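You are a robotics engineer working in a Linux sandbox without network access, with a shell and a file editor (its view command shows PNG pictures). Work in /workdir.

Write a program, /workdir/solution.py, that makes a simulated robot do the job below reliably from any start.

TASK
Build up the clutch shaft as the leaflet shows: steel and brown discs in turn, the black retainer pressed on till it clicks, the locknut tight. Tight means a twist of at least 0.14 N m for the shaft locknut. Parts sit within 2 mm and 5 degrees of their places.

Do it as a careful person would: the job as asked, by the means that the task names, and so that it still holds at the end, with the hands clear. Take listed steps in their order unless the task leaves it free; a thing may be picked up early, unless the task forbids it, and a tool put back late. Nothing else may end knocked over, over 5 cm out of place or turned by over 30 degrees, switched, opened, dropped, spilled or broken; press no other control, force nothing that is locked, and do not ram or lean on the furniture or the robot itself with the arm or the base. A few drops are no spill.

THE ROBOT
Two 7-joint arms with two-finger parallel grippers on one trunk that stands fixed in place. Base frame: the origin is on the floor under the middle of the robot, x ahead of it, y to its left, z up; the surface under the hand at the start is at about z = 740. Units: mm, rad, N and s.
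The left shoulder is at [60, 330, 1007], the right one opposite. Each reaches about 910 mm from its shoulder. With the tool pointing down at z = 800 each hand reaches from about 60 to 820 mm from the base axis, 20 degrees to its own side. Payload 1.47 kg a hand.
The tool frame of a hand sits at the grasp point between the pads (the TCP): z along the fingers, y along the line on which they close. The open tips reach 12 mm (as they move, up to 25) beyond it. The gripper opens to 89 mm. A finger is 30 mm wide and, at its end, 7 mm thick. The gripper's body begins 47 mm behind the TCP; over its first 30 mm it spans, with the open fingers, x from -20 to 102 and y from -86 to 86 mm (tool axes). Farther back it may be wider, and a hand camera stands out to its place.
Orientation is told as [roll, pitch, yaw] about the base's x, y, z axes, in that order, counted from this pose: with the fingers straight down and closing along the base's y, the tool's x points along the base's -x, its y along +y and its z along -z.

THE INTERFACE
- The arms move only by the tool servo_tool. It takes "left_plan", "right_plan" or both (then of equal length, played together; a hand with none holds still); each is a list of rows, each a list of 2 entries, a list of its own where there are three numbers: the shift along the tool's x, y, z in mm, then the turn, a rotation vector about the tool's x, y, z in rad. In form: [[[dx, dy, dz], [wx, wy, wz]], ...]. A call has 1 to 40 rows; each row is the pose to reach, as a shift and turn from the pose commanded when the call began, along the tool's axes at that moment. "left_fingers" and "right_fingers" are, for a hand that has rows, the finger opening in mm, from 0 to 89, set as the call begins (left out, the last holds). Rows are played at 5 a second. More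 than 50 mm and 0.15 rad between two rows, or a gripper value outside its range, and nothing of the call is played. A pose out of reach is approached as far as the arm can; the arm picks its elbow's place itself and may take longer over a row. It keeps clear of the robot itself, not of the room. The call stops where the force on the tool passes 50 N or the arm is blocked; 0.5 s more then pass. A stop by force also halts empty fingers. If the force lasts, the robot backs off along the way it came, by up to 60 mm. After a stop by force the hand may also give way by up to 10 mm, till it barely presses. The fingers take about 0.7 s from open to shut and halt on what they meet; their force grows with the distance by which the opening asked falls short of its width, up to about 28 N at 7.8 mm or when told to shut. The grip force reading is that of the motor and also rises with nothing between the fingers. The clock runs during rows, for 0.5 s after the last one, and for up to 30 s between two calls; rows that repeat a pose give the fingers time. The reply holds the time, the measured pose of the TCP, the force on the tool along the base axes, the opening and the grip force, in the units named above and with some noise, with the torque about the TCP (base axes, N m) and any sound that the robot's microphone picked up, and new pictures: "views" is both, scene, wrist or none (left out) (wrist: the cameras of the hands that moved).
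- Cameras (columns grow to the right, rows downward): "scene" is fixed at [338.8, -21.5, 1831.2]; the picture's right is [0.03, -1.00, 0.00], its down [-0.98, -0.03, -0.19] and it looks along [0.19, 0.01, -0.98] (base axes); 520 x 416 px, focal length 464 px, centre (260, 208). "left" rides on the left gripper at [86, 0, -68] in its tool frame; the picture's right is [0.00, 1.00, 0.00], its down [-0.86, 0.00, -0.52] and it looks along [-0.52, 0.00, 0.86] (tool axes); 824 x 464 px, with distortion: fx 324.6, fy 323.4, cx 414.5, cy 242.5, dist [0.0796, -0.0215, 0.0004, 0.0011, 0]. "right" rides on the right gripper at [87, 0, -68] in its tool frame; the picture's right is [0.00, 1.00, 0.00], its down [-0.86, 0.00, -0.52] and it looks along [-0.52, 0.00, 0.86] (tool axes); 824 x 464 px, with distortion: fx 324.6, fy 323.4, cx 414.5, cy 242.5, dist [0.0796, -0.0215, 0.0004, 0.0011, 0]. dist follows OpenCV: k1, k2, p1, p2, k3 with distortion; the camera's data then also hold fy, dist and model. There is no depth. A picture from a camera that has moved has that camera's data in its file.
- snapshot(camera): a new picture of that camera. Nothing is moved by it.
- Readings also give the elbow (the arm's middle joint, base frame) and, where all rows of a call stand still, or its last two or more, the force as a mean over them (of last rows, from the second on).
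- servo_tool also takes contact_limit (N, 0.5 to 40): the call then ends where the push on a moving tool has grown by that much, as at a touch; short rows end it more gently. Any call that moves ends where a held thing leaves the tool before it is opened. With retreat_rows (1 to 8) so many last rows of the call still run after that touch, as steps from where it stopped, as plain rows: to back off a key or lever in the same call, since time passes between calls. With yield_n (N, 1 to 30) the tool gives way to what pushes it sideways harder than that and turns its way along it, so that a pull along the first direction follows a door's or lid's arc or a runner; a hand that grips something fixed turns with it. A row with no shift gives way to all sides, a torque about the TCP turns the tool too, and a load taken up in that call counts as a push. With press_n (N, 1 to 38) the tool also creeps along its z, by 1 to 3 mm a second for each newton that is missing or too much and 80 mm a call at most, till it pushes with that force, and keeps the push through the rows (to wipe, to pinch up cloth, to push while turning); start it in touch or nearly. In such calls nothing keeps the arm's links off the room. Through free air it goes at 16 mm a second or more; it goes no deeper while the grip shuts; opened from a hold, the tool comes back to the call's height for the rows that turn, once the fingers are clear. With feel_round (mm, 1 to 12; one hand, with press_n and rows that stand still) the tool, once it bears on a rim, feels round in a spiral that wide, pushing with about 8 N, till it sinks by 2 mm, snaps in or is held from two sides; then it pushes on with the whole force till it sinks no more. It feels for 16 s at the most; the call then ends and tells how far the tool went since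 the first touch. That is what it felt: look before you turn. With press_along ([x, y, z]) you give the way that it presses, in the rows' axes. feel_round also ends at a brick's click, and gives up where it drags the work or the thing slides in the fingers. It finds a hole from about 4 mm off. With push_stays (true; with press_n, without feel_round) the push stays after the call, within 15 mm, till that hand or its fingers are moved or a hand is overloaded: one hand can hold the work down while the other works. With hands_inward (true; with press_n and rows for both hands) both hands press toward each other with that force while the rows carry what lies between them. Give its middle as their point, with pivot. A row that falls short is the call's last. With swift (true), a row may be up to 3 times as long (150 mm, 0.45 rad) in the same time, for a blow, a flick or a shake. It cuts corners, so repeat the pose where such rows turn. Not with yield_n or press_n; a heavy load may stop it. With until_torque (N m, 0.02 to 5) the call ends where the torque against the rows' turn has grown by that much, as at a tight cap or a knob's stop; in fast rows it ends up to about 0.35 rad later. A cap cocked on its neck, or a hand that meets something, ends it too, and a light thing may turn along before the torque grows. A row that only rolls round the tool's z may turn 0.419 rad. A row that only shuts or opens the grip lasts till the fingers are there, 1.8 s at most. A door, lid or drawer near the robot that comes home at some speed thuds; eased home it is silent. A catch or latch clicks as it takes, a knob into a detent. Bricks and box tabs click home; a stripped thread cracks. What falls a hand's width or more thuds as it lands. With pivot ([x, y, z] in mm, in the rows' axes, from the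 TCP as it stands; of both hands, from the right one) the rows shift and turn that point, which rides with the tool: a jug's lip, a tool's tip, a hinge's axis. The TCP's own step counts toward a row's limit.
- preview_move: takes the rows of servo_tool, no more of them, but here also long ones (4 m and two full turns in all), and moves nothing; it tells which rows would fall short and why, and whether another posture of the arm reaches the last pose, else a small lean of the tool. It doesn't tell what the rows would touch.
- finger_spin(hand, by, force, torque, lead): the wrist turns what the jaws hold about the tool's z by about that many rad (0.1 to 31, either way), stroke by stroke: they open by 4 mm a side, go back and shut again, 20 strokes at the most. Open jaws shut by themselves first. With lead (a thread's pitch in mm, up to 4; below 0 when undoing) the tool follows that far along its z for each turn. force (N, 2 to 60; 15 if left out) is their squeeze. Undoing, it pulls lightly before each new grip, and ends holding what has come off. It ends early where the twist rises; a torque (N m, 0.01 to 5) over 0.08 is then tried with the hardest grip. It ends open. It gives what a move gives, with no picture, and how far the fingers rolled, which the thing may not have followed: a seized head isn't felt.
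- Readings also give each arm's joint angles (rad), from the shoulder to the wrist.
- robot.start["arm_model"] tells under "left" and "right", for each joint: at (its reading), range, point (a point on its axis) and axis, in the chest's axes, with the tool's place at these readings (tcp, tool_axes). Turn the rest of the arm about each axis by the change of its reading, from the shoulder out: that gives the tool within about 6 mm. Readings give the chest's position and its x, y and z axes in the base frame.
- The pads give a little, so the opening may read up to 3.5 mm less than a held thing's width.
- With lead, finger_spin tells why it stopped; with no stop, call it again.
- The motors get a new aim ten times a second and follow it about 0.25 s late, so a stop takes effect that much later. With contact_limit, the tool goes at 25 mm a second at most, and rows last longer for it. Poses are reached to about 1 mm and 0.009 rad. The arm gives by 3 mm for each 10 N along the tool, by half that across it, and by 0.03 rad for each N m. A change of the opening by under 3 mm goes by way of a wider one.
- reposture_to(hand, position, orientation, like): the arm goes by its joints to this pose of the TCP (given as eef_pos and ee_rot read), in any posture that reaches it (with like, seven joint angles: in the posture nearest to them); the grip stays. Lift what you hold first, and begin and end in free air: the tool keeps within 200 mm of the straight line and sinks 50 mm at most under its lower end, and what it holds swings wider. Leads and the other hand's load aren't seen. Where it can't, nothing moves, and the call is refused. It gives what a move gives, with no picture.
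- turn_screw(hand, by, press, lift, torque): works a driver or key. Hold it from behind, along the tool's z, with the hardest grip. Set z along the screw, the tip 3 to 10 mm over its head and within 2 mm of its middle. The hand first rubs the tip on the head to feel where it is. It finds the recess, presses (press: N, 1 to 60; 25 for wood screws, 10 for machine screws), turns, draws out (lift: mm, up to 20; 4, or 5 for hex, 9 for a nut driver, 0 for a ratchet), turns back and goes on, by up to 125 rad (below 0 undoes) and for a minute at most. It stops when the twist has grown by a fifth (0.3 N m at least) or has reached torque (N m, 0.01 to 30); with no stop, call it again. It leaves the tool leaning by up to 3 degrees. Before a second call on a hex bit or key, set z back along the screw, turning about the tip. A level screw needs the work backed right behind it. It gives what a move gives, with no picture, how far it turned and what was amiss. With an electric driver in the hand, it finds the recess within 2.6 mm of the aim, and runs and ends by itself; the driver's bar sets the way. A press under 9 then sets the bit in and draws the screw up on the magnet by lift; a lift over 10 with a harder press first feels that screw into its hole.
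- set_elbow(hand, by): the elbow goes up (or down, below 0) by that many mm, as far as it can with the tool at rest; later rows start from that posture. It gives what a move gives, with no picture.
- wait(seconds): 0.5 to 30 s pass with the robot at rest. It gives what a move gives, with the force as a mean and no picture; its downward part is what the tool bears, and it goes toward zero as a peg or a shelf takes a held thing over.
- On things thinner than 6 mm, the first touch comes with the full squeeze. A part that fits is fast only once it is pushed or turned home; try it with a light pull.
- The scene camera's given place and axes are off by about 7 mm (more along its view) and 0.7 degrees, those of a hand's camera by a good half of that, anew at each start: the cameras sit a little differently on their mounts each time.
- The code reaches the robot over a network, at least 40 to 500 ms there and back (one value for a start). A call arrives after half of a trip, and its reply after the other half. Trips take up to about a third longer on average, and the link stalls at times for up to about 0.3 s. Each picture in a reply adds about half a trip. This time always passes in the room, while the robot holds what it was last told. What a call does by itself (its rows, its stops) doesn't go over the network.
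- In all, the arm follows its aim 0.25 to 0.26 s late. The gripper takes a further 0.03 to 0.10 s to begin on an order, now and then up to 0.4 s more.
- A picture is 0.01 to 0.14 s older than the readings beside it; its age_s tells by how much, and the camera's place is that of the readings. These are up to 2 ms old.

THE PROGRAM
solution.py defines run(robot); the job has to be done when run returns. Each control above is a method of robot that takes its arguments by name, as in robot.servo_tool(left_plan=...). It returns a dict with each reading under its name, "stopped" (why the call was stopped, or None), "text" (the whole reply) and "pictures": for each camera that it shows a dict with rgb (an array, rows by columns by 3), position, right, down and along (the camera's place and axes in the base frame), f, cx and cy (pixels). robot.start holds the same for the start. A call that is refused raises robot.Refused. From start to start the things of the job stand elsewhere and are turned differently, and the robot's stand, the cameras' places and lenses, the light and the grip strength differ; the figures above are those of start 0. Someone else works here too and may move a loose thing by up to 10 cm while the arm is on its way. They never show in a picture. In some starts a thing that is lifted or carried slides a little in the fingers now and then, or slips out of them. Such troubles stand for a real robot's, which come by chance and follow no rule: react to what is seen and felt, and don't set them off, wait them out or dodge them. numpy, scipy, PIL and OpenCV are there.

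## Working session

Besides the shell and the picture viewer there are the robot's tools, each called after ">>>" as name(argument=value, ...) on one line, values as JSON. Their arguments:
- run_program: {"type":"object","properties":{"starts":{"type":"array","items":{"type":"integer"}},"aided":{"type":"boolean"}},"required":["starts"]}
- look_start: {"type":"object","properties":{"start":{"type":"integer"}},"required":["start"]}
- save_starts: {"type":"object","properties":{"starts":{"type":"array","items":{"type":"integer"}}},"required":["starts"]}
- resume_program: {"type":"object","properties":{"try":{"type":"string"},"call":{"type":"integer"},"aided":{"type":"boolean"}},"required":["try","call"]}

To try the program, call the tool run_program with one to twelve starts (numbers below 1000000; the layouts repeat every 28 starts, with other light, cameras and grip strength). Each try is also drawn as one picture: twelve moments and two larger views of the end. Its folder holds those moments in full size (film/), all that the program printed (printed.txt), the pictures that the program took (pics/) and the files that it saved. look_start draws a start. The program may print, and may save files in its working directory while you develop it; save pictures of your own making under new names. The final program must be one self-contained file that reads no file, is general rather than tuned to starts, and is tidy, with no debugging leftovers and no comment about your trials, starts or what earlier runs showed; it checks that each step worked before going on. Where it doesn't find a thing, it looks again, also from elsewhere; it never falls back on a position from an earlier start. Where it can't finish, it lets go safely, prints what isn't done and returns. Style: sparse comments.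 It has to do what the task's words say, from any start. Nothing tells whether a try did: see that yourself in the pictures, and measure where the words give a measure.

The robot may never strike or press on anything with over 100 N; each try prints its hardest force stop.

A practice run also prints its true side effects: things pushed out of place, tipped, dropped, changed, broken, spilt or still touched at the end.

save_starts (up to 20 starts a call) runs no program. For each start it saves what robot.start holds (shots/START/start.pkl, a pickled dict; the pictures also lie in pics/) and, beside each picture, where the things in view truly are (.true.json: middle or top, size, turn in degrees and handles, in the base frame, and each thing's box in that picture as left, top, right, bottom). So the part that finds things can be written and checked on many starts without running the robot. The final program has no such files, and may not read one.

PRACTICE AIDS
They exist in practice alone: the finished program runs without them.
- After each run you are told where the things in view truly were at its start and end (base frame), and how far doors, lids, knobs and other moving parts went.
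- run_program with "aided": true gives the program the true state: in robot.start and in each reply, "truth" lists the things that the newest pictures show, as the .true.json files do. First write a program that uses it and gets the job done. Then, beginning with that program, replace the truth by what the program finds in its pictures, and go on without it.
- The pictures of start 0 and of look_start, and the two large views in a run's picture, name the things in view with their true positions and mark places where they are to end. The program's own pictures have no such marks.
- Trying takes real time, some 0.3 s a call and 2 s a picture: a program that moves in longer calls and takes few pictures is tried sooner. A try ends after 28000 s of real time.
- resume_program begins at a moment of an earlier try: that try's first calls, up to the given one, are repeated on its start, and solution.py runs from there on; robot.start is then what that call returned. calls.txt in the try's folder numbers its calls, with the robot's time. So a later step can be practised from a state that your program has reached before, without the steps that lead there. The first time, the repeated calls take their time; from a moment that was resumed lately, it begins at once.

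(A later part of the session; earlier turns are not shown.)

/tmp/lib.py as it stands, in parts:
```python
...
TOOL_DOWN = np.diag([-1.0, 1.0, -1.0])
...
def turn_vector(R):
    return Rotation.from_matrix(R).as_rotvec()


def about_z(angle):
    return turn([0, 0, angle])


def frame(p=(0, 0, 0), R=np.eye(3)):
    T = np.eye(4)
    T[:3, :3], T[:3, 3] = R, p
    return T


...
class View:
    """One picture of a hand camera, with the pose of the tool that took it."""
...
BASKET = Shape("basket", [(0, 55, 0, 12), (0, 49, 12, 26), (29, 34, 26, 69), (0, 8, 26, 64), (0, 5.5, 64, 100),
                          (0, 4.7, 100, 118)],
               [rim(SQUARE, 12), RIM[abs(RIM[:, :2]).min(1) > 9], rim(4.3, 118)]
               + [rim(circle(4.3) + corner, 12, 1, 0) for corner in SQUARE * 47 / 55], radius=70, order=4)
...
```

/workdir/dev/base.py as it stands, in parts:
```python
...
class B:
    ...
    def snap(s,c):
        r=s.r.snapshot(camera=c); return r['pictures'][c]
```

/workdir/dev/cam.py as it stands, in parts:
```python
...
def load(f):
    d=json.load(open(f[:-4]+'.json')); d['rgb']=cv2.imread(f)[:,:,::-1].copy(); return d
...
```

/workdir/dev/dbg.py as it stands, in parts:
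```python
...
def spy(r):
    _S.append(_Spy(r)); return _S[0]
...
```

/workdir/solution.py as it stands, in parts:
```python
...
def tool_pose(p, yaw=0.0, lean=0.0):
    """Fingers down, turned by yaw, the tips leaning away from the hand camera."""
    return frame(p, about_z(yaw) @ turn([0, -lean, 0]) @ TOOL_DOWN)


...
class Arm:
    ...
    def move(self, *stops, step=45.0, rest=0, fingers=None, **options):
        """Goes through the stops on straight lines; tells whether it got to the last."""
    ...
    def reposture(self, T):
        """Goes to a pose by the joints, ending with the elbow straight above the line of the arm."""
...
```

```bash
cd /workdir; grep -n -A45 "STEP locknut 0" runs/015_start2/log.txt | cut -c1-230; ls runs | tail -20; cat shots/2/pics/*scene*.true.json | python -c "
import json,sys
d=json.load(sys.stdin)
for t in (d if isinstance(d,list) else d.get('things',d)): print(t)
" | cut -c1-260
```

```text
592:STEP locknut 0
593-      #530 946s l servo [329.3, 449.0, 1019.8] [-0.003, -0.002, 0.996] F [-0.1, -0.9, -0.4] w 16.1 0.0 q [-0.35 -0.64 -0.05 -0.03 -2.53] 
594-      #532 948s r servo [562.3, -279.8, 872.5] [-0.005, 0.0, -1.0] F [0.4, -0.7, 0.2] w 88.6 0.1 q [ 0.5   0.25 -0.42  0.13 -2.13] 
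595-      #533 pic 72 right
596-      #535 952s r servo [556.9, -207.1, 827.0] [-0.003, -0.007, -2.173] F [-0.4, 0.0, -0.4] w 88.6 0.1 q [ 0.74  0.38 -0.52  0.26 -0.91] 
597-      #536 pic 73 right
598-  close locknut [ 535.32 -238.73  761.39] tilt 1 yaw 7 m 0.62 | err [0.32 0.27 2.39] true tilt 0 dyaw 0.9
599-  plan right 0.0 True 35.4 [ 0.    0.   -1.    0.    0.   22.68]
600-      #538 954s r servo [535.0, -239.3, 826.3] [-0.002, -0.001, -1.986] F [-0.4, -0.3, -0.4] w 35.3 0.1 q [ 0.7   0.29 -0.52  0.21 -1.12] 
601-      #539 pic 74 right
602-  before locknut [ 535.13 -239.73  759.01] tilt 0 yaw 8 m 0.52 | err [ 0.13 -0.73  0.01] true tilt 0 dyaw 1.5
603-      #540 956s r servo [535.8, -240.4, 803.8] [0.003, -0.003, -1.965] F [0.4, -0.5, 0.1] w 35.3 0.1 q [ 0.67  0.34 -0.49  0.24 -1.16] 
604-      #541 958s r servo [535.2, -240.2, 781.5] [0.003, -0.003, -1.965] F [-0.6, 1.0, 0.0] w 35.3 0.0 q [ 0.65  0.38 -0.46  0.28 -1.19] 
605-      #542 960s r servo [535.2, -240.1, 781.8] [0.005, -0.003, -1.965] F [-0.2, -0.6, 1.1] w 27.6 28.2 q [ 0.65  0.38 -0.46  0.28 -1.19] 
606-      #543 961s r servo [535.2, -240.1, 781.8] [0.005, -0.003, -1.965] F [0.1, -0.3, 0.0] w 35.6 0.0 q [ 0.65  0.38 -0.46  0.28 -1.19] 
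607-      #544 963s r servo [535.5, -240.5, 826.5] [-0.002, -0.002, -1.964] F [-0.7, -0.8, -1.0] w 35.6 0.1 q [ 0.67  0.28 -0.5   0.2  -1.13] 
608-MISHAP the locknut was not gripped as meant
609-STEP locknut 1
610-      #546 964s r servo [507.3, -278.7, 871.8] [-0.002, -0.001, -2.175] F [0.0, -0.1, 0.1] w 88.2 0.2 q [ 0.69  0.08 -0.58  0.06 -0.9 ] 
611-      #547 pic 75 right
612-      #549 968s r servo [514.6, -207.4, 827.0] [-0.002, -0.001, -0.998] F [-0.6, 0.6, 0.5] w 88.2 0.2 q [ 0.69  0.23 -0.43  0.14 -1.98] 
613-      #550 pic 76 right
614-  close locknut [ 535.18 -238.59  760.33] tilt 3 yaw 5 m 0.65 | err [-0.82  0.41  1.33] true tilt 0 dyaw -0.6
615-  plan right 0.1 True 35.4 [ 0.    0.   -1.    0.    0.   22.68]
616-      #552 973s r servo [531.6, -234.1, 826.7] [0.003, -0.002, 2.738] F [-0.1, -0.1, 0.2] w 35.6 0.0 q [ 0.99  0.35 -0.82  0.37  0.34] 
617-      #553 975s r servo [535.5, -239.1, 827.0] [0.002, -0.002, 2.234] F [-0.2, -0.7, 0.2] w 35.6 0.1 q [ 1.05  0.39 -0.89  0.43  0.79] 
618-      #554 pic 77 right
619-  before locknut [ 535.44 -238.97  759.01] tilt 0 yaw 5 m 0.59 | err [-0.56  0.03  0.01] true tilt 0 dyaw -0.8
620-      #555 976s r servo [535.1, -239.6, 803.5] [0.003, -0.002, 2.185] F [-0.6, 0.3, 0.5] w 35.6 0.2 q [ 1.01  0.45 -0.85  0.49  0.79] 
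621-      #556 979s r servo [535.9, -238.9, 781.0] [0.003, -0.002, 2.185] F [-0.8, 0.3, -0.8] w 35.6 0.0 q [ 0.98  0.5  -0.81  0.57  0.74] 
622-      #557 980s r servo [535.8, -238.9, 781.0] [0.003, -0.002, 2.185] F [0.9, 0.3, 0.3] w 27.6 27.9 q [ 0.98  0.5  -0.81  0.57  0.74] 
623-      #558 982s r servo [535.8, -238.9, 781.0] [0.003, -0.002, 2.185] F [0.2, -0.3, 0.4] w 35.5 0.1 q [ 0.98  0.5  -0.81  0.57  0.74] 
624-      #559 984s r servo [536.0, -239.6, 827.0] [0.003, -0.002, 2.185] F [-0.5, 0.5, 0.0] w 35.5 0.2 q [ 1.06  0.4  -0.9   0.44  0.83] 
625-MISHAP the locknut was not gripped as meant
626-STEP locknut 2
627-      #560 986s r servo [534.6, -239.7, 980.7] [-0.002, -0.002, 2.185] F [0.2, 0.4, -0.1] w 35.5 0.1 q [ 1.25  0.07 -1.1   0.08  1.09] 
628-      #561 988s r repos [535.4, -239.3, 979.9] [0.0, 0.001, 2.183] F [-0.1, -0.6, 0.1] w 35.5 0.1 q [ 0.3   0.04 -0.11  0.    1.15] 
629-      #563 990s r servo [532.9, -231.4, 857.2] [0.004, -0.005, 1.772] F [0.6, -0.1, 0.1] w 88.7 0.1 q [ 0.21  0.19 -0.01  0.01  1.57] 
630-      #564 pic 78 right
631-      #566 994s r servo [529.6, -242.7, 858.2] [0.005, -0.002, -2.559] F [0.8, 1.3, 0.6] w 88.7 0.2 q [ 0.04  0.17  0.15 -0.04 -0.37] 
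632-      #567 pic 79 right
633-  close locknut [ 535.97 -239.33  761.37] tilt 4 yaw 67 m 0.66 | err [-0.03 -0.33  2.37] true tilt 0 dyaw 0.8
634-  plan right 0.06 True 35.4 [ 0.    0.   -1.    0.    0.   22.68]
635-      #569 997s r servo [537.7, -244.4, 829.3] [-0.052, 0.052, -1.975] F [0.0, 0.7, 0.3] w 35.3 0.0 q [-0.06  0.26  0.22  0.02 -1.03] 
636-      #570 pic 80 right
637-  before locknut [ 535.8  -239.27  759.01] tilt 0 yaw 56 m 0.52 | err [-0.2  -0.27  0.01] true tilt 0 dyaw -9.7
008_start2
009_start2
010_start2
011_start21
011_start6
012_start0
012_start1
012_start12
012_start15
012_start20
012_start22
012_start26
012_start27
012_start3
012_start5
013_start2
014_start2
015_start0
015_start2
015_start3
{'name': 'clutch piston', 'centre': [441.0, 101.0, 751.0], 'size': [56.0, 56.0, 22.0], 'yaw': -115.0, 'tilt': 0, 'foot_top_z': [740.0, 761.0], 'box': [229, 253, 250, 271]}
{'name': 'green return spring', 'centre': [597.0, 281.0, 759.0], 'size': [30.0, 29.0, 14.0], 'yaw': -16.0, 'tilt': 0, 'foot_top_z': [752.0, 766.0], 'box': [141, 221, 154, 230]}
{'name': 'splined hub', 'centre': [684.0, 6.0, 766.0], 'size': [41.0, 38.0, 29.0], 'yaw': 142.0, 'tilt': 0, 'foot_top_z': [752.0, 781.0], 'box': [231, 150, 247, 168]}
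{'name': 'lugged steel disc', 'centre': [710.0, 85.0, 762.0], 'size': [68.0, 68.0, 3.0], 'yaw': -90.0, 'tilt': 0, 'foot_top_z': [761.0, 764.0], 'box': [193, 150, 220, 173]}
{'name': 'brown sintered disc', 'centre': [710.0, -125.0, 762.0], 'size': [55.0, 55.0, 3.0], 'yaw': -90.0, 'tilt': 0, 'foot_top_z': [761.0, 764.0], 'box': [271, 125, 293, 144]}
{'name': 'lugged steel disc', 'centre': [640.0, 185.0, 762.0], 'size': [68.0, 68.0, 3.0], 'yaw': -90.0, 'tilt': 0, 'foot_top_z': [761.0, 764.0], 'box': [165, 186, 185, 208]}
{'name': 'brown sintered disc', 'centre': [640.0, -225.0, 762.0], 'size': [55.0, 55.0, 3.0], 'yaw': -90.0, 'tilt': 0, 'foot_top_z': [761.0, 764.0], 'box': [317, 134, 339, 154]}
{'name': 'lugged steel disc', 'centre': [710.0, 285.0, 762.0], 'size': [68.0, 68.0, 3.0], 'yaw': -90.0, 'tilt': 0, 'foot_top_z': [761.0, 764.0], 'box': [118, 176, 145, 201]}
{'name': 'brown sintered disc', 'centre': [710.0, -325.0, 762.0], 'size': [55.0, 55.0, 3.0], 'yaw': -90.0, 'tilt': 0, 'foot_top_z': [761.0, 764.0], 'box': [341, 100, 362, 119]}
{'name': 'thick backing disc', 'centre': [733.0, 185.0, 765.0], 'size': [68.0, 68.0, 8.0], 'yaw': -90.0, 'tilt': 0, 'foot_top_z': [761.0, 769.0], 'box': [153, 154, 180, 180]}
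{'name': 'brass thrust washer', 'centre': [530.0, -145.0, 762.0], 'size': [28.0, 28.0, 3.0], 'yaw': -90.0, 'tilt': 0, 'foot_top_z': [761.0, 764.0], 'box': [311, 186, 323, 196]}
{'name': 'clutch pinion', 'centre': [629.0, -309.0, 760.0], 'size': [51.0, 51.0, 16.0], 'yaw': 129.0, 'tilt': 0, 'foot_top_z': [752.0, 768.0], 'box': [349, 127, 369, 147]}
{'name': 'blue sealed bearing', 'centre': [476.0, -206.0, 757.0], 'size': [32.0, 32.0, 10.0], 'yaw': 12.0, 'tilt': 0, 'foot_top_z': [752.0, 762.0], 'box': [341, 195, 354, 208]}
{'name': 'black spring retainer', 'centre': [500.0, 288.0, 756.0], 'size': [30.0, 30.0, 8.0], 'yaw': -130.0, 'tilt': 0, 'foot_top_z': [752.0, 760.0]}
{'name': 'shaft locknut', 'centre': [535.0, -239.0, 759.0], 'size': [29.0, 28.0, 14.0], 'yaw': -114.0, 'tilt': 0, 'foot_top_z': [752.0, 766.0], 'box': [344, 171, 355, 183]}
{'name': 'clutch basket', 'centre': [555.0, -20.0, 811.0], 'size': [110.0, 110.0, 118.0], 'yaw': -90.0, 'tilt': 0, 'foot_top_z': [752.0, 870.0], 'box': [239, 173, 296, 228]}
```

```bash
cd /workdir; ls runs/009*/ runs/010*/; grep -n -i -B2 -A12 "nut" runs/009*/printed.txt | cut -c1-220 | head -60; cat runs/010*/printed.txt | cut -c1-400 | head -70
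```

```text
runs/009_start2/:
calls.txt
film
film.png
pics
printed.txt
solution.py

runs/010_start2/:
calls.txt
film
film.png
pics
printed.txt
solution.py
 420.2 r finger_spin -> [554.6, -18.9, 889.6] [0.002, -0.01, -2.585] F [0.0, 0.4, -0.1] T [0.0, 0.0, 0.0] w 37.5 0.0 fingers rolled: 12.008 | strokes: 5
[('shaft locknut', [554.0, -19.0, 866.0], -58.0, 0, [859.0, 873.0]), ('clutch basket', [554.0, -19.0, 811.0], -90.0, 0, [752.0, 870.0])]
 470.5 r finger_spin -> [554.5, -18.4, 887.3] [-0.002, -0.021, -2.021] F [-0.8, 0.3, 0.3] T [0.01, 0.01, 0.01] w 37.5 0.0 fingers rolled: 12.008 | strokes: 6
[('shaft locknut', [554.0, -19.0, 863.0], -26.0, 0, [856.0, 870.0]), ('clutch basket', [554.0, -19.0, 811.0], -90.0, 0, [752.0, 870.0])]
 511.6 r finger_spin -> [553.9, -19.2, 884.3] [0.024, 0.007, 1.689] F [-0.4, 0.7, -0.8] T [-0.02, 0.05, 0.01] w 37.5 0.0 fingers rolled: 12.008 | strokes: 5
[('shaft locknut', [554.0, -19.0, 860.0], 7.0, 0, [853.0, 867.0]), ('clutch basket', [554.0, -19.0, 811.0], -90.0, 0, [752.0, 870.0])]
 535.2 r finger_spin -> [554.6, -18.7, 884.1] [-0.017, -0.023, -2.109] F [0.4, -0.3, 0.3] T [0.02, -0.01, 0.0] w 36.2 0.1 fingers rolled: 1.501 | strokes: 3 | stopped: the twist at the wrist rose to the torque asked for
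[('shaft locknut', [554.0, -19.0, 860.0], -90.0, 0, [853.0, 867.0]), ('clutch basket', [554.0, -19.0, 811.0], -90.0, 0, [752.0, 870.0])]
 547.3 r finger_spin -> [554.5, -18.6, 884.1] [-0.014, -0.023, -2.11] F [-0.3, 0.2, 0.2] T [-0.01, 0.02, 0.0] w 37.1 0.1 fingers rolled: 0.017 | strokes: 2 | stopped: the twist at the wrist rose to the torque asked for
[('shaft locknut', [554.0, -19.0, 860.0], -90.0, 0, [853.0, 867.0]), ('clutch basket', [554.0, -19.0, 811.0], -90.0, 0, [752.0, 870.0])]
 559.4 r finger_spin -> [554.6, -18.4, 884.2] [-0.011, -0.023, -2.108] F [0.2, 0.2, 0.7] T [0.02, -0.02, 0.02] w 37.1 0.0 fingers rolled: 0.017 | strokes: 2 | stopped: the twist at the wrist rose to the torque asked for
[('shaft locknut', [554.0, -19.0, 860.0], -90.0, 0, [853.0, 867.0]), ('clutch basket', [554.0, -19.0, 811.0], -90.0, 0, [752.0, 870.0])]
     T splined hub [554.0, -19.0, 809.0] 150.0 0 [794.0, 823.0]
     T lugged steel disc [554.0, -19.0, 806.0] -91.0 0 [804.0, 807.0]
     T brown sintered disc [554.0, -19.0, 809.0] -91.0 0 [807.0, 810.0]
     T lugged steel disc [554.0, -20.0, 794.0] -90.0 0 [793.0, 796.0]
     T lugged steel disc [554.0, -19.0, 800.0] -91.0 0 [798.0, 801.0]
     T brown sintered disc [554.0, -19.0, 803.0] -91.0 0 [801.0, 804.0]
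     T thick backing disc [554.0, -19.0, 814.0] -89.0 0 [810.0, 818.0]
     T clutch pinion [554.0, -19.0, 834.0] 129.0 0 [826.0, 842.0]
     T blue sealed bearing [554.0, -19.0, 847.0] 13.0 0 [842.0, 852.0]
     T shaft locknut [554.0, -19.0, 860.0] -90.0 0 [853.0, 867.0]
     T clutch basket [554.0, -19.0, 811.0] -90.0 0 [752.0, 870.0]
     W splined hub [554.0, -19.0, 809.0] 150.0 0 [794.0, 823.0]
     W lugged steel disc [554.0, -19.0, 806.0] -91.0 0 [804.0, 807.0]
     W brown sintered disc [554.0, -19.0, 809.0] -91.0 0 [807.0, 810.0]
     W lugged steel disc [554.0, -20.0, 794.0] -90.0 0 [793.0, 796.0]
     W lugged steel disc [554.0, -19.0, 800.0] -91.0 0 [798.0, 801.0]
     W brown sintered disc [554.0, -19.0, 803.0] -91.0 0 [801.0, 804.0]
     W thick backing disc [554.0, -19.0, 814.0] -89.0 0 [810.0, 818.0]
     W brass thrust washer [554.0, -19.0, 825.0] -79.0 0 [823.0, 826.0]
     W clutch pinion [554.0, -19.0, 834.0] 129.0 0 [826.0, 842.0]
     W blue sealed bearing [554.0, -19.0, 847.0] 13.0 0 [842.0, 852.0]
     W shaft locknut [554.0, -19.0, 860.0] -90.0 0 [853.0, 867.0]
     W clutch basket [554.0, -19.0, 811.0] -90.0 0 [752.0, 870.0]
```

```bash
cd /workdir; sed -n 64,200p runs/009_start2/solution.py | cut -c1-200; grep -n "" runs/009_start2/printed.txt | tail -50 | cut -c1-220
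```

```text
def run(robot):
    b=B(robot); C=[554.3,-19.4]; h='left'; d=np.radians
    b.pick(h,[710,85],68,760)
    b.over(h,C); b.go(h,C+[850],hold=1)
    b.go(h,C+[835],step=2,contact_limit=3)
    b.go(h,fingers=74,hold=3)
    b.park(h)
    h='right'
    b.pick(h,[710,-125],55,761)
    b.over(h,C); b.go(h,C+[855],hold=1)
    b.go(h,C+[835],step=2,contact_limit=3)
    b.go(h,fingers=61,hold=3)
    b.look(h,C); b.park(h)
    h='left'
    b.pick(h,[733,185],68,764)
    b.over(h,C); b.go(h,C+[855],hold=1)
    b.go(h,C+[830],step=2,contact_limit=3,views='wrist')
    b.go(h,fingers=74,hold=3)
    b.look(h,C); b.park(h)
    h='right'
    for xy,w,zt,z0,seat in [([530,-145],28,759.5,761,823),([629,-309],51,758,752,826),([476,-206],32,754,752,842)]:
        b.pick(h,xy,w,zt)
        off=zt+tip(w)-z0
        b.over(h,C); b.go(h,C+[876+off],hold=1,views='wrist')
        b.go(h,C+[seat+off-2],step=3,contact_limit=5)
        b.go(h,fingers=w+6,hold=3)
        b.look(h,C)
    b.pick(h,[535,-239],22,757,yaw=d(-24))
    off=757+tip(22)-752
    b.over(h,C); b.go(h,C+[876+off],hold=1,views='wrist')
    b.go(h,C+[860+off],step=1,contact_limit=4,views='wrist')
    print(b.last['text'])
97: 348.8 r go [ 475.9 -206.2  804.1] -> [475.5, -206.5, 804.4] [-0.002, 0.0, 0.0] F [-0.3, 0.1, -0.4] T [0.03, 0.01, 0.02] w 31.3 27.9 
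98: 352.9 r go [554.2 -19.5 902.9] -> [553.3, -20.2, 903.5] [-0.002, 0.0, 0.0] F [0.5, -0.1, -0.8] T [0.01, 0.02, 0.02] w 31.3 27.9 
99: 356.4 r go [554.3 -19.4 866.8] -> [554.1, -19.1, 870.5] [-0.002, 0.0, 0.0] F [-0.5, 0.2, -0.1] T [0.02, 0.01, 0.03] w 31.3 27.9 stopped in row 13 (right hand): touch
100: 358.1 r go [554.3 -19.4 870.5] -> [554.1, -19.1, 870.5] [-0.002, 0.0, 0.0] F [-1.2, -0.2, -0.1] T [-0.01, 0.02, -0.01] w 38.0 0.0 
101:     T splined hub [554.0, -19.0, 809.0] 150.0 0 [794.0, 823.0]
102:     T lugged steel disc [555.0, -19.0, 806.0] -91.0 0 [804.0, 807.0]
103:     T brown sintered disc [555.0, -19.0, 809.0] -91.0 0 [807.0, 810.0]
104:     T lugged steel disc [554.0, -20.0, 794.0] -90.0 0 [793.0, 796.0]
105:     T lugged steel disc [555.0, -19.0, 800.0] -91.0 0 [798.0, 801.0]
106:     T thick backing disc [554.0, -19.0, 814.0] -89.0 0 [810.0, 818.0]
107:     T brass thrust washer [554.0, -19.0, 825.0] -79.0 0 [823.0, 826.0]
108:     T clutch pinion [554.0, -19.0, 834.0] 129.0 0 [826.0, 842.0]
109:     T blue sealed bearing [555.0, -19.0, 847.0] 13.0 0 [842.0, 852.0]
110:     T clutch basket [554.0, -19.0, 811.0] -90.0 0 [752.0, 870.0]
111:     W splined hub [554.0, -19.0, 809.0] 150.0 0 [794.0, 823.0]
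112:     W lugged steel disc [555.0, -19.0, 806.0] -91.0 0 [804.0, 807.0]
113:     W brown sintered disc [555.0, -19.0, 809.0] -91.0 0 [807.0, 810.0]
114:     W lugged steel disc [554.0, -20.0, 794.0] -90.0 0 [793.0, 796.0]
115:     W lugged steel disc [555.0, -19.0, 800.0] -91.0 0 [798.0, 801.0]
116:     W thick backing disc [554.0, -19.0, 814.0] -89.0 0 [810.0, 818.0]
117:     W brass thrust washer [554.0, -19.0, 825.0] -79.0 0 [823.0, 826.0]
118:     W clutch pinion [554.0, -19.0, 834.0] 129.0 0 [826.0, 842.0]
119:     W blue sealed bearing [555.0, -19.0, 847.0] 13.0 0 [842.0, 852.0]
120:     W clutch basket [554.0, -19.0, 811.0] -90.0 0 [752.0, 870.0]
121: 367.8 r go [ 535.1 -239.1  782.2] -> [535.5, -239.7, 782.7] [-0.003, -0.003, -0.413] F [-0.6, -0.2, -0.2] T [-0.07, 0.03, -0.01] w 35.6 0.1 
122: 369.4 r go [ 535.1 -239.2  782.3] -> [535.3, -239.6, 782.5] [-0.003, -0.001, -0.422] F [0.2, 0.4, -0.1] T [0.0, 0.01, 0.02] w 24.2 28.0 
123: 371.1 r go [ 535.1 -239.3  807.4] -> [535.5, -240.0, 808.4] [-0.003, -0.003, -0.422] F [0.1, 0.2, -0.6] T [0.01, 0.01, -0.01] w 24.2 28.0 
124: 376.7 r go [554.4 -19.2 906.2] -> [555.1, -18.2, 906.4] [-0.003, 0.002, -0.001] F [-1.1, 0.4, -0.6] T [-0.05, -0.01, 0.01] w 24.2 27.7 
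125: 380.7 r go [554.3 -19.4 890.2] -> [554.7, -19.3, 892.6] [-0.003, 0.0, -0.003] F [1.6, 0.6, -0.7] T [0.0, -0.06, 0.01] w 24.2 27.9 stopped in row 15 (right hand): touch
126:time_s: 380.7
127:left_eef_pos: [380.0, 328.6, 961.1]
128:left_ee_rot: [0.0, -0.002, 0.004]
129:left_contact_force: [0.3, 0.0, -0.3]
130:left_torque: [0.02, 0.02, -0.03]
131:left_grip_width: 88.7
132:left_grasp_force: 0.0
133:left_joint angles: [0.44, -0.555, -0.384, 2.532, -0.22, 1.14, -2.936]
134:left_elbow: [-32.3, 399.7, 1280.7]
135:right_eef_pos: [554.7, -19.3, 892.6]
136:right_ee_rot: [-0.003, 0.0, -0.003]
137:right_contact_force: [1.6, 0.6, -0.7]
138:right_torque: [0.0, -0.06, 0.01]
139:right_grip_width: 24.2
140:right_grasp_force: 27.9
141:right_joint angles: [2.793, -0.976, -1.791, 1.59, -0.969, 1.382, -2.026]
142:right_elbow: [311.5, -363.9, 1163.7]
143:right joints allow a turn about the tool's z of: [5.236, -1.047]
144:chest position: [0.1, -0.0, 1007.0]
145:chest axes: [[1.0, 0.0, -0.0001], [0.0, 1.0, 0.0], [0.0001, 0.0, 1.0]]
146:stopped in row 15 (right hand): the force on the tool changed by as much as was asked; the commanded pose now lies on the row's line, as far along as the tool got
```

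```bash
cd /workdir; for r in 0 2 3; do echo == $r; grep -E "STEP|MISHAP|foot|heights|top |no route" runs/015_start$r/log.txt | tr '\n' ';' | sed 's/STEP/\nSTEP/g' | sed 's/  */ /g' | cut -c1-260 | head -24; done
```

```text
== 0

STEP piston 0; foot 786.3 margin 0; top -0.2;
STEP spring 0; foot 800.0 margin 0; top -0.2;
STEP retainer 0;MISHAP the retainer has moved;
STEP retainer 1;MISHAP the retainer is not where it was;
STEP retainer 2; foot 808.3 margin 0; top 0.1;
STEP hub 0; foot 801.0 margin 0; top 0.5;
STEP steel disc 0; foot 823.6 margin 2.8; foot 821.1 margin 2.8; heights [4.01 3.81]; top 4.0;
STEP brown disc 0; foot 822.9 margin 1.4; heights [0.68 0.89]; top 0.9;
STEP steel disc 0; foot 820.8 margin 1.2; heights [-0.19 -0.28]; top -0.2;
STEP brown disc 0; foot 822.3 margin 1.0; heights [ 7.91 -3.11]; top 7.9; heights [-2.89 1.12]; top 1.1;
STEP steel disc 0; foot 828.5 margin 0.9; foot 825.4 margin 0.9; foot 829.0 margin 3.8; foot 824.8 margin 3.8; foot 828.9 margin 4.2; foot 828.0 margin 4.2;
STEP steel disc 1; foot 829.1 margin 0; foot 823.9 margin 0; foot 826.4 margin 0; foot 819.6 margin 0; heights [ 4. -0.1]; top 4.0; heights [ 0.02 -0.18]; top 0.0;
STEP brown disc 0; foot 821.7 margin 0.0; heights [0.08 0.18]; top 0.2;
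STEP backing disc 0; foot 816.5 margin 0; heights [0.2 0.12]; top 0.2;
STEP washer 0; foot 824.0 margin 0; top 0.3;
STEP pinion 0; foot 869.3 margin 0; foot 826.6 margin 0; top 0.5;
STEP bearing 0; foot 869.5 margin 0; foot 841.9 margin 0; top 0.4;
STEP locknut 0;MISHAP the locknut was not gripped as meant;
STEP locknut 1;MISHAP the locknut was not gripped as meant;
STEP locknut 2;MISHAP the locknut was not gripped as meant;
STEP locknut 3;MISHAP the locknut was not gripped as meant;
STEP locknut 4;MISHAP the locknut was not gripped as meant;
STEP locknut 5;MISHAP the locknut was not gripped as meant;
== 2

STEP piston 0; foot 786.5 margin 0; top -0.2;
STEP spring 0; foot 806.1 margin 0; foot 797.7 margin 0; top -0.1;
STEP retainer 0; foot 807.4 margin 0; top 0.1;
STEP hub 0; foot 829.4 margin 0; foot 796.9 margin 0; top 0.5;
STEP steel disc 0; foot 821.1 margin 1.8; heights [ 4.01 15.41]; top 15.4; heights [4.49 4.9 ]; top 4.9;
STEP brown disc 0; foot 822.1 margin 0.8; heights [1.38 1.4 ]; top 1.4;
STEP steel disc 0; foot 822.0 margin 3.0; heights [-0.21 9.31]; top 9.3; heights [-0.29 -0.2 ]; top -0.2;
STEP brown disc 0; foot 822.2 margin 0.8; heights [2.53 0.01]; top 2.5; heights [-0.38 -0.08]; top -0.1;
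STEP steel disc 0; foot 822.6 margin 2.4; heights [4.92 3.12]; top 4.9; heights [-0.18 -0.45]; top -0.2;
STEP brown disc 0; foot 822.7 margin 1.2; heights [0.09 0.1 ]; top 0.1;
STEP backing disc 0; foot 824.1 margin 0; foot 817.5 margin 0; heights [0.13 0.01]; top 0.1;
STEP washer 0; foot 866.3 margin 0; foot 822.1 margin 0; top 0.6;
STEP pinion 0; foot 826.9 margin 0; top 0.5;
STEP bearing 0; foot 850.9 margin 0; foot 842.0 margin 0; top 0.3;
STEP locknut 0;MISHAP the locknut was not gripped as meant;
STEP locknut 1;MISHAP the locknut was not gripped as meant;
STEP locknut 2;MISHAP the locknut was not gripped as meant;
STEP locknut 3;MISHAP the locknut was not gripped as meant;
STEP locknut 4;MISHAP the locknut was not gripped as meant;
STEP locknut 5;MISHAP the locknut was not gripped as meant;
STEP locknut 6;MISHAP the locknut was not gripped as meant;
STEP locknut 7;MISHAP the locknut was not gripped as meant;
STEP locknut 8;MISHAP the locknut was not gripped as meant;
== 3

STEP piston 0; foot 785.8 margin 0; top -0.4;
STEP spring 0; foot 799.5 margin 0; top -0.1;
STEP retainer 0; foot 807.7 margin 0; top 0.2;
STEP hub 0;
STEP hub 1; foot 801.6 margin 0; top 0.5;
STEP steel disc 0; foot 819.7 margin 1.4; heights [ 8.78 17.18]; top 17.2; heights [3.88 4.08]; top 4.1;
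STEP brown disc 0;MISHAP the brown disc slipped from the fingers;
STEP brown disc 1; foot 822.3 margin 1.1; heights [1.41 1.91]; top 1.9;
STEP steel disc 0; foot 819.7 margin 0.4; heights [-0.24 -0.29]; top -0.2;
STEP brown disc 0; foot 823.1 margin 1.6; heights [-0.09 -0.39]; top -0.1;
STEP steel disc 0; foot 821.1 margin 2.5; heights [0.23 0.02]; top 0.2;
STEP brown disc 0; foot 827.1 margin 6.6; heights [0.2 6.98]; top 7.0; heights [ 0.61 -0.5 ]; top 0.6;
STEP backing disc 0; foot 814.5 margin 0; heights [0.17 0. ]; top 0.2;
STEP washer 0; foot 850.6 margin 0; foot 824.6 margin 0; top 0.4;
STEP pinion 0; foot 827.0 margin 0; top 0.4;
STEP bearing 0; foot 850.2 margin 0; foot 841.9 margin 0; top 0.3;
STEP locknut 0;MISHAP the locknut was not gripped as meant;
STEP locknut 1;MISHAP the locknut was not gripped as meant;
STEP locknut 2;MISHAP the locknut was not gripped as meant;
STEP locknut 3;MISHAP the locknut was not gripped as meant;
STEP locknut 4;MISHAP the locknut was not gripped as meant;
STEP locknut 5;MISHAP the locknut was not gripped as meant;
STEP locknut 6;MISHAP the locknut was not gripped as meant;
```

```bash
cd /workdir; for r in 0 2 3; do echo == $r; grep -E "STEP.*disc|before.*disc|in hand.*disc|hover|heights" runs/015_start$r/log.txt | sed -E 's/\[[ 0-9.-]+\] moved/moved/; s/ true tilt / tt/; s/  +/ /g' | awk '/STEP steel/{p=1} /STEP backing/{p=0} p' | cut -c1-170 | head -42; done
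```

```text
== 0
STEP steel disc 0
 before steel disc [709.73 285.42 762.5 ] tilt 0 yaw 0 m 0.70 | err [-0.27 0.42 0.5 ] tt0 dyaw 0.3
 in hand 0 moved [-0. -0.01 0. 0.41 0.27 -0.9 ] steel disc [554.27 -21.29 884.09] tilt 1 yaw -1 m 0.71 | err [ 0.27 -0.29 0.09] tt1 dyaw -0.7
 hover basket [554.87 -21.27 811. ] tilt 0 yaw 0 m 0.52 | err [-0.13 -1.27 0. ] tt0 dyaw 0.1
 heights [4.01 3.81]
STEP brown disc 0
 before brown disc [ 639.92 -224.65 762.54] tilt 0 yaw 30 m 0.67 | err [-0.08 0.35 0.54] tt0 dyaw 0.4
 in hand 0 moved [ 0.01 0. 0. -0.46 0.37 -0.33] brown disc [553.97 -22.25 883.86] tilt 0 yaw 58 m 0.54 | err [-0.03 -0.25 -0.14] tt0 dyaw -0.2
 hover basket [554.71 -20.34 811. ] tilt 0 yaw 0 m 0.50 | err [-0.29 -0.34 0. ] tt0 dyaw 0.0
 hover hub [554.34 -20.78 808.5 ] tilt 0 yaw 58 m 0.55 | err [ 0.34 -0.78 -0.5 ] tt0 dyaw -0.8
 heights [0.68 0.89]
STEP steel disc 0
 before steel disc [639.68 185.56 762.51] tilt 0 yaw 0 m 0.71 | err [-0.32 0.56 0.51] tt0 dyaw 0.4
 in hand 0 moved [-0. -0. 0. 0.39 0.26 -0.65] steel disc [555.12 -20.21 885.25] tilt 1 yaw -1 m 0.71 | err [ 0.12 -0.21 0.25] tt1 dyaw -1.1
 hover basket [554.86 -20.99 811. ] tilt 0 yaw 0 m 0.50 | err [-0.14 -0.99 0. ] tt0 dyaw 0.1
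 heights [-0.19 -0.28]
STEP brown disc 0
 before brown disc [ 709.95 -124.36 762.52] tilt 0 yaw 30 m 0.60 | err [-0.05 0.64 0.52] tt0 dyaw 0.3
 in hand 0 moved [ 0.01 0.01 0. -0.67 0.38 -0.42] brown disc [554.55 -21.49 883.9 ] tilt 1 yaw 59 m 0.50 | err [ 0.55 -0.49 -0.1 ] tt0 dyaw 0.5
 hover basket [555.03 -20.35 811. ] tilt 0 yaw -0 m 0.49 | err [ 0.03 -0.35 0. ] tt0 dyaw -0.2
 hover hub [554.79 -20.64 808.5 ] tilt 0 yaw 59 m 0.41 | err [-0.21 -0.64 -0.5 ] tt0 dyaw -0.0
 heights [ 7.91 -3.11]
 heights [-2.89 1.12]
STEP steel disc 0
 before steel disc [709.62 85.52 762.51] tilt 0 yaw 0 m 0.73 | err [-0.38 0.52 0.51] tt0 dyaw 0.3
 in hand 0 moved [ 0. 0.01 0. 0.3 0.27 -0.56] steel disc [554.42 -19.97 883.51] tilt 0 yaw -1 m 0.70 | err [-0.58 0.03 0.51] tt0 dyaw -1.3
 hover basket [554.67 -21.19 811. ] tilt 0 yaw 0 m 0.49 | err [-0.33 -1.19 0. ] tt0 dyaw 0.1
 in hand 1 moved [-0.14 0. 0.01 0.23 0.04 -0.82] steel disc [554. -21.51 882.56] tilt 8 yaw 1 m 0.69 | err [0. 0.49 0.56] tt8 dyaw -0.3
 hover basket [554.84 -21.19 811. ] tilt 0 yaw 0 m 0.41 | err [-0.16 -1.19 0. ] tt0 dyaw 0.1
 in hand 0 moved [-0.02 -0. 0. -0.17 0.01 -0.17] steel disc [554.58 -21.58 884.2 ] tilt 1 yaw 90 m 0.70 | err [-0.42 -0.58 0.2 ] tt1 dyaw -0.6
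 hover basket [554.47 -20.07 811. ] tilt 0 yaw 0 m 0.58 | err [-0.53 -0.07 0. ] tt0 dyaw 0.1
 in hand 0 moved [ 0. -0. -0. 0.03 0.01 -0.15] steel disc [556.72 -18.09 878.97] tilt 0 yaw 90 m 0.70 | err [-0.28 -0.09 -0.03] tt0 dyaw 0.2
STEP steel disc 1
 before steel disc [534.87 139.96 753.49] tilt 0 yaw 67 m 0.75 | err [-0.13 -0.04 0.49] tt0 dyaw 0.1
 in hand 0 moved [ 0. -0.01 0. 0.05 0.09 -0.47] steel disc [554.95 -19.25 884.01] tilt 1 yaw 91 m 0.63 | err [-0.05 -0.25 0.01] tt0 dyaw 1.0
 hover basket [554.38 -19.87 811. ] tilt 0 yaw 0 m 0.52 | err [-0.62 0.13 0. ] tt0 dyaw 0.2
 in hand 0 moved [-0.01 0. 0. 0.16 0.02 -0.46] steel disc [554.3 -18.52 882.35] tilt 1 yaw 90 m 0.64 | err [ 0.3 -0.52 0.35] tt1 dyaw 1.5
 hover basket [554.27 -19.78 811. ] tilt 0 yaw 0 m 0.52 | err [-0.73 0.22 0. ] tt0 dyaw 0.1
 heights [ 4. -0.1]
 heights [ 0.02 -0.18]
STEP brown disc 0
 before brown disc [ 710.04 -324.61 762.53] tilt 0 yaw 30 m 0.66 | err [0.04 0.39 0.53] tt0 dyaw 0.3
== 2
STEP steel disc 0
 before steel disc [710.15 285.27 762.53] tilt 0 yaw -0 m 0.70 | err [0.15 0.27 0.53] tt0 dyaw -0.0
 in hand 0 moved [ 0. 0.01 0. -0.28 0.19 -1.41] steel disc [554.9 -18.29 884.21] tilt 1 yaw -1 m 0.72 | err [-0.1 -0.29 1.21] tt1 dyaw -1.0
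 hover basket [553.97 -18.16 811. ] tilt 0 yaw -0 m 0.50 | err [-0.03 0.84 0. ] tt0 dyaw -0.0
 heights [ 4.01 15.41]
 heights [4.49 4.9 ]
STEP brown disc 0
 before brown disc [ 710.33 -324.66 762.54] tilt 0 yaw 30 m 0.67 | err [0.33 0.34 0.54] tt0 dyaw -0.0
 in hand 0 moved [ 0. -0. 0. -0.87 0.35 -0.3 ] brown disc [554.91 -18.89 884.54] tilt 0 yaw 58 m 0.52 | err [-0.09 -0.89 0.54] tt0 dyaw -1.0
 hover basket [554.07 -19.33 811. ] tilt 0 yaw -0 m 0.49 | err [ 0.07 -0.33 0. ] tt0 dyaw -0.3
 hover hub [554.45 -19.79 808.5 ] tilt 0 yaw -0 m 0.50 | err [ 0.45 -0.79 -0.5 ] tt0 dyaw -0.4
 heights [1.38 1.4 ]
STEP steel disc 0
 before steel disc [639.44 185.35 762.55] tilt 0 yaw 0 m 0.71 | err [-0.56 0.35 0.55] tt0 dyaw 0.2
 in hand 0 moved [ 0. -0.01 0. 0.01 0.19 -1.4 ] steel disc [554.09 -19.65 884.5 ] tilt 1 yaw -0 m 0.73 | err [0.09 0.35 1.5 ] tt1 dyaw -0.0
 hover basket [554.05 -18.22 811. ] tilt 0 yaw -0 m 0.52 | err [0.05 0.78 0. ] tt0 dyaw -0.1
 heights [-0.21 9.31]
 heights [-0.29 -0.2 ]
STEP brown disc 0
 before brown disc [ 710.34 -124.72 762.53] tilt 0 yaw 30 m 0.58 | err [0.34 0.28 0.53] tt0 dyaw 0.3
 in hand 0 moved [ 0. 0. 0. -0.26 0.33 -0.27] brown disc [553.78 -18.11 884.58] tilt 0 yaw 59 m 0.53 | err [ 0.78 -0.11 0.58] tt0 dyaw 0.4
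 hover basket [554.92 -18.58 811. ] tilt 0 yaw 0 m 0.47 | err [0.92 0.42 0. ] tt0 dyaw 0.0
 hover hub [554.97 -19.59 808.5 ] tilt 0 yaw 59 m 0.49 | err [-0.03 -0.59 -0.5 ] tt0 dyaw -0.9
 heights [2.53 0.01]
 heights [-0.38 -0.08]
STEP steel disc 0
 before steel disc [709.82 85.18 762.54] tilt 0 yaw 0 m 0.71 | err [-0.18 0.18 0.54] tt0 dyaw 0.1
 in hand 0 moved [-0. -0. 0. 0.01 0.19 -1.3 ] steel disc [555.07 -17.48 884.61] tilt 0 yaw 1 m 0.72 | err [0.07 0.52 1.61] tt0 dyaw 0.9
 hover basket [554.29 -18.75 811. ] tilt 0 yaw 0 m 0.53 | err [0.29 1.25 0. ] tt0 dyaw 0.0
 heights [4.92 3.12]
 heights [-0.18 -0.45]
STEP brown disc 0
 before brown disc [ 640.24 -224.84 762.54] tilt 0 yaw 30 m 0.67 | err [0.24 0.16 0.54] tt0 dyaw 0.4
 in hand 0 moved [ 0.01 0. 0. -0.99 0.22 -0.41] brown disc [553.82 -18.91 883.77] tilt 0 yaw 57 m 0.50 | err [-0.18 0.09 0.77] tt1 dyaw -0.8
 hover basket [554.16 -20.15 811. ] tilt 0 yaw -0 m 0.50 | err [ 0.16 -0.15 0. ] tt0 dyaw -0.1
 hover hub [554.79 -20.01 808.5 ] tilt 0 yaw 60 m 0.45 | err [-0.21 -0.01 -0.5 ] tt0 dyaw 0.1
 heights [0.09 0.1 ]
== 3
STEP steel disc 0
 before steel disc [709.92 185.37 762.5 ] tilt 0 yaw 180 m 0.72 | err [-0.08 0.37 0.5 ] tt0 dyaw -0.1
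 in hand 0 moved [ 0. 0.01 0. -0.3 0.22 -0.32] steel disc [554.73 80.32 883.92] tilt 0 yaw -180 m 0.72 | err [-0.27 0.32 -0.08] tt0 dyaw 0.2
 hover basket [555.05 81.21 811. ] tilt 0 yaw 0 m 0.55 | err [0.05 1.21 0. ] tt0 dyaw 0.2
 heights [ 8.78 17.18]
 heights [3.88 4.08]
STEP brown disc 0
 before brown disc [ 710.5 -224.59 762.52] tilt 0 yaw 30 m 0.67 | err [0.5 0.41 0.52] tt0 dyaw -0.3
STEP brown disc 1
 before brown disc [ 640.59 -124.64 762.53] tilt 0 yaw 30 m 0.63 | err [0.59 0.36 0.53] tt0 dyaw 0.0
 in hand 0 moved [-0. 0. 0. -0.2 0.45 -0.06] brown disc [555.7 81.85 883.21] tilt 0 yaw 30 m 0.55 | err [ 0.7 -0.15 0.21] tt0 dyaw -0.4
 hover basket [555.59 81.58 811. ] tilt 0 yaw 0 m 0.47 | err [0.59 1.58 0. ] tt0 dyaw 0.2
 hover hub [555.26 81.4 808.5 ] tilt 0 yaw 84 m 0.17 | err [-0.74 1.4 -0.5 ] tt0 dyaw -6.0
 heights [1.41 1.91]
STEP steel disc 0
 before steel disc [709.86 385.49 762.5 ] tilt 0 yaw 0 m 0.71 | err [-0.14 0.49 0.5 ] tt0 dyaw 0.1
 in hand 0 moved [-0. -0.01 0. 0.13 0.1 -0.4 ] steel disc [555.07 82.32 884.41] tilt 1 yaw 1 m 0.71 | err [0.07 0.32 0.41] tt1 dyaw 0.7
 hover basket [555.07 80.88 811. ] tilt 0 yaw 0 m 0.54 | err [0.07 0.88 0. ] tt0 dyaw 0.4
 heights [-0.24 -0.29]
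STEP brown disc 0
 before brown disc [710.5 -24.59 762.53] tilt 0 yaw 30 m 0.62 | err [0.5 0.41 0.53] tt0 dyaw 0.2
 in hand 0 moved [ 0. 0. 0. -0.9 0.4 -0.29] brown disc [553.09 79.87 882.13] tilt 0 yaw 24 m 0.55 | err [ 0.09 -0.13 0.13] tt0 dyaw 0.0
 hover basket [555.71 80.16 811. ] tilt 0 yaw 0 m 0.47 | err [0.71 0.16 0. ] tt0 dyaw 0.4
 hover hub [555.44 79.78 808.5 ] tilt 0 yaw 90 m 0.48 | err [ 0.44 -0.22 -0.5 ] tt0 dyaw -0.3
 heights [-0.09 -0.39]
STEP steel disc 0
 before steel disc [639.94 285.25 762.5 ] tilt 0 yaw 0 m 0.71 | err [-0.06 0.25 0.5 ] tt0 dyaw 0.1
 in hand 0 moved [ 0.01 0.01 0. -0.53 0.26 -0.34] steel disc [555.58 80.04 882.41] tilt 1 yaw -0 m 0.69 | err [-0.42 0.04 0.41] tt1 dyaw -1.1
 hover basket [554.76 80.71 811. ] tilt 0 yaw 0 m 0.53 | err [-0.24 0.71 0. ] tt0 dyaw 0.4
 heights [0.23 0.02]
STEP brown disc 0
 before brown disc [ 709.36 -226.2 762.53] tilt 0 yaw 27 m 0.62 | err [-0.64 -0.2 -0.47] tt2 dyaw 0.3
 in hand 1 moved [-0.03 0.06 0. 0.97 0.04 -3.8 ] brown disc [555.21 81.05 887.53] tilt 4 yaw 32 m 0.48 | err [1.21 0.05 2.53] tt5 dyaw -0.4
 hover basket [554.54 79.64 811. ] tilt 0 yaw 0 m 0.57 | err [-0.46 -0.36 0. ] tt0 dyaw 0.2
 hover hub [555.41 79.34 808.5 ] tilt 0 yaw 90 m 0.49 | err [ 0.41 -0.66 -0.5 ] tt0 dyaw -0.2
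 heights [0.2 6.98]
 heights [ 0.61 -0.5 ]
```

```bash
cd /workdir/dev; cat > x_lat.py <<'E'

def run(robot):
    robot=spy(robot); arm=Arm(robot,'right'); out=[]
    arm.reposture(tool_pose([480,-150,930],-0.3)); arm.move(tool_pose([540,-60,900],-0.1),rest=2)
    key='right_plan'; cmd=np.zeros(3)
    for d in [(0,0,0)]+[(0,.2,0)]*10+[(0,-.2,0)]*6+[(.2,0,0)]*10+[(-.2,0,0)]*6+[(0,0,8),(0,0,-8),(0,0,8),(0,0,-8)]:
        cmd=cmd+d
        r=robot.servo_tool(right_plan=[[list(map(float,d)),[0,0,0]]]*2)
        p=robot.snapshot(camera='right')['pictures']['right']
        out.append((cmd,r['right_eef_pos'],r['right_ee_rot'],r['right_joint angles'],p))
    _pk.dump(out,open('lat.pkl','wb'))
E
cat p[0-9]_*.py dbg.py x_lat.py > ../solution.py
```

```text
(no output)
```

>>> run_program(starts=[2], aided=true)

```text
start 2: the program ran to its end; ended at 54 s after 76 calls; force stops 0; side effects: none; picture: runs/016_start2/film.png
truly, at the start (base frame, mm): clutch piston middle [441.0, 101.0, 751.0], turned -115.0 degrees; green return spring middle [597.0, 281.0, 759.0], turned -16.0 degrees; splined hub middle [684.0, 6.0, 766.0], turned 142.0 degrees; lugged steel disc middle [710.0, 85.0, 762.0], turned -90.0 degrees; brown sintered disc middle [710.0, -125.0, 762.0], turned -90.0 degrees; lugged steel disc middle [640.0, 185.0, 762.0], turned -90.0 degrees; brown sintered disc middle [640.0, -225.0, 762.0], turned -90.0 degrees; lugged steel disc middle [710.0, 285.0, 762.0], turned -90.0 degrees; brown sintered disc middle [710.0, -325.0, 762.0], turned -90.0 degrees; thick backing disc middle [733.0, 185.0, 765.0], turned -90.0 degrees; brass thrust washer middle [530.0, -145.0, 762.0], turned -90.0 degrees; clutch pinion middle [629.0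, -309.0, 760.0], turned 129.0 degrees; blue sealed bearing middle [476.0, -206.0, 757.0], turned 12.0 degrees; black spring retainer middle [500.0, 288.0, 756.0], turned -130.0 degrees; shaft locknut middle [535.0, -239.0, 759.0], turned -114.0 degrees; clutch basket middle [555.0, -20.0, 811.0], turned -90.0 degrees
truly, at the end (base frame, mm): clutch piston middle [441.0, 101.0, 751.0], turned -115.0 degrees; green return spring middle [597.0, 281.0, 759.0], turned -16.0 degrees; splined hub middle [684.0, 6.0, 766.0], turned 142.0 degrees; lugged steel disc middle [710.0, 85.0, 762.0], turned -90.0 degrees; brown sintered disc middle [710.0, -125.0, 762.0], turned -90.0 degrees; lugged steel disc middle [640.0, 185.0, 762.0], turned -90.0 degrees; brown sintered disc middle [640.0, -225.0, 762.0], turned -90.0 degrees; lugged steel disc middle [710.0, 285.0, 762.0], turned -90.0 degrees; brown sintered disc middle [710.0, -325.0, 762.0], turned -90.0 degrees; thick backing disc middle [733.0, 185.0, 765.0], turned -90.0 degrees; brass thrust washer middle [530.0, -145.0, 762.0], turned -90.0 degrees; clutch pinion middle [629.0, -309.0, 760.0], turned 129.0 degrees; blue sealed bearing middle [476.0, -206.0, 757.0], turned 12.0 degrees; black spring retainer middle [500.0, 288.0, 756.0], turned -130.0 degrees; shaft locknut middle [535.0, -239.0, 759.0], turned -114.0 degrees; clutch basket middle [555.0, -20.0, 811.0], turned -90.0 degrees
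```

```bash
cd /workdir/dev; cat > t_lat.py <<'E'
from base import *
import pickle
o=pickle.load(open('/workdir/runs/016_start2/lat.pkl','rb'))
V=[View(x[4],89,np.zeros(6)) for x in o]
B=frame([555,-20,811],about_z(0))
T0=frame(o[0][1],Rotation.from_euler('xyz',o[0][2]).as_matrix()@TOOL_DOWN)
np.set_printoptions(precision=2,suppress=True,linewidth=200)
b0=None
for x,v in zip(o,V):
    T=snap(BASKET,BASKET.edges,B if b0 is None else b0,[v],(4,3,2,1.5,1,.6,.4,.4),(),(B,np.eye(3),[7,7,.01,1e-4,1e-4,.02]))
    if b0 is None: b0=T; c0=v.tool[:3,3].copy(); w0=v.tool[:3,:3]
    R=T0[:3,:3].T
    print(x[0],'read',R@(np.array(x[1])-T0[:3,3]),'cam',R@(v.tool[:3,3]-c0),'rot mrad',1000*turn_vector(w0.T@v.tool[:3,:3]),'basket seen',(R@(T-b0)[:3,3])[:2])
E
cat base.py | head -30; python t_lat.py
```

```text
import numpy as np, cv2, pickle
from scipy.spatial.transform import Rotation as Rot
R0=np.diag([-1.,1.,-1.])
def rpy(r,p,y): return Rot.from_euler('xyz',[r,p,y]).as_matrix()@R0
class B:
    def __init__(s,robot):
        s.r=robot; s.last=robot.start; s.n=0
    def pose(s,h):
        return np.array(s.last[h+'_eef_pos'],float), rpy(*s.last[h+'_ee_rot'])
    def go(s,h,p,R=None,step=45,astep=0.14,hold=0,fingers=None,**kw):
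        p0,Rc=s.pose(h)
        if R is None:R=Rc
        d=Rc.T@(np.array(p,float)-p0); w=Rot.from_matrix(Rc.T@R).as_rotvec()
        n=int(max(1,np.ceil(np.linalg.norm(d)/step),np.ceil(np.linalg.norm(w)/astep)))
        rows=[[list(d*k/n),list(w*k/n)] for k in range(1,n+1)]
        rows+=[rows[-1]]*hold
        a={h+'_plan':rows}
        if fingers is not None:a[h+'_fingers']=fingers
        s.last=s.r.servo_tool(**a,**kw)
        print(h,'go',np.round(p,1),'->',s.last[h+'_eef_pos'],s.last[h+'_ee_rot'],'F',s.last[h+'_contact_force'],'w',s.last[h+'_grip_width'],s.last['stopped'],s.last['time_s'])
        return s.last
    def snap(s,c):
        r=s.r.snapshot(camera=c); return r['pictures'][c]Traceback (most recent call last):
  File "/workdir/dev/t_lat.py", line 4, in <module>
    V=[View(x[4],89,np.zeros(6)) for x in o]
       ^^^^
NameError: name 'View' is not defined
```

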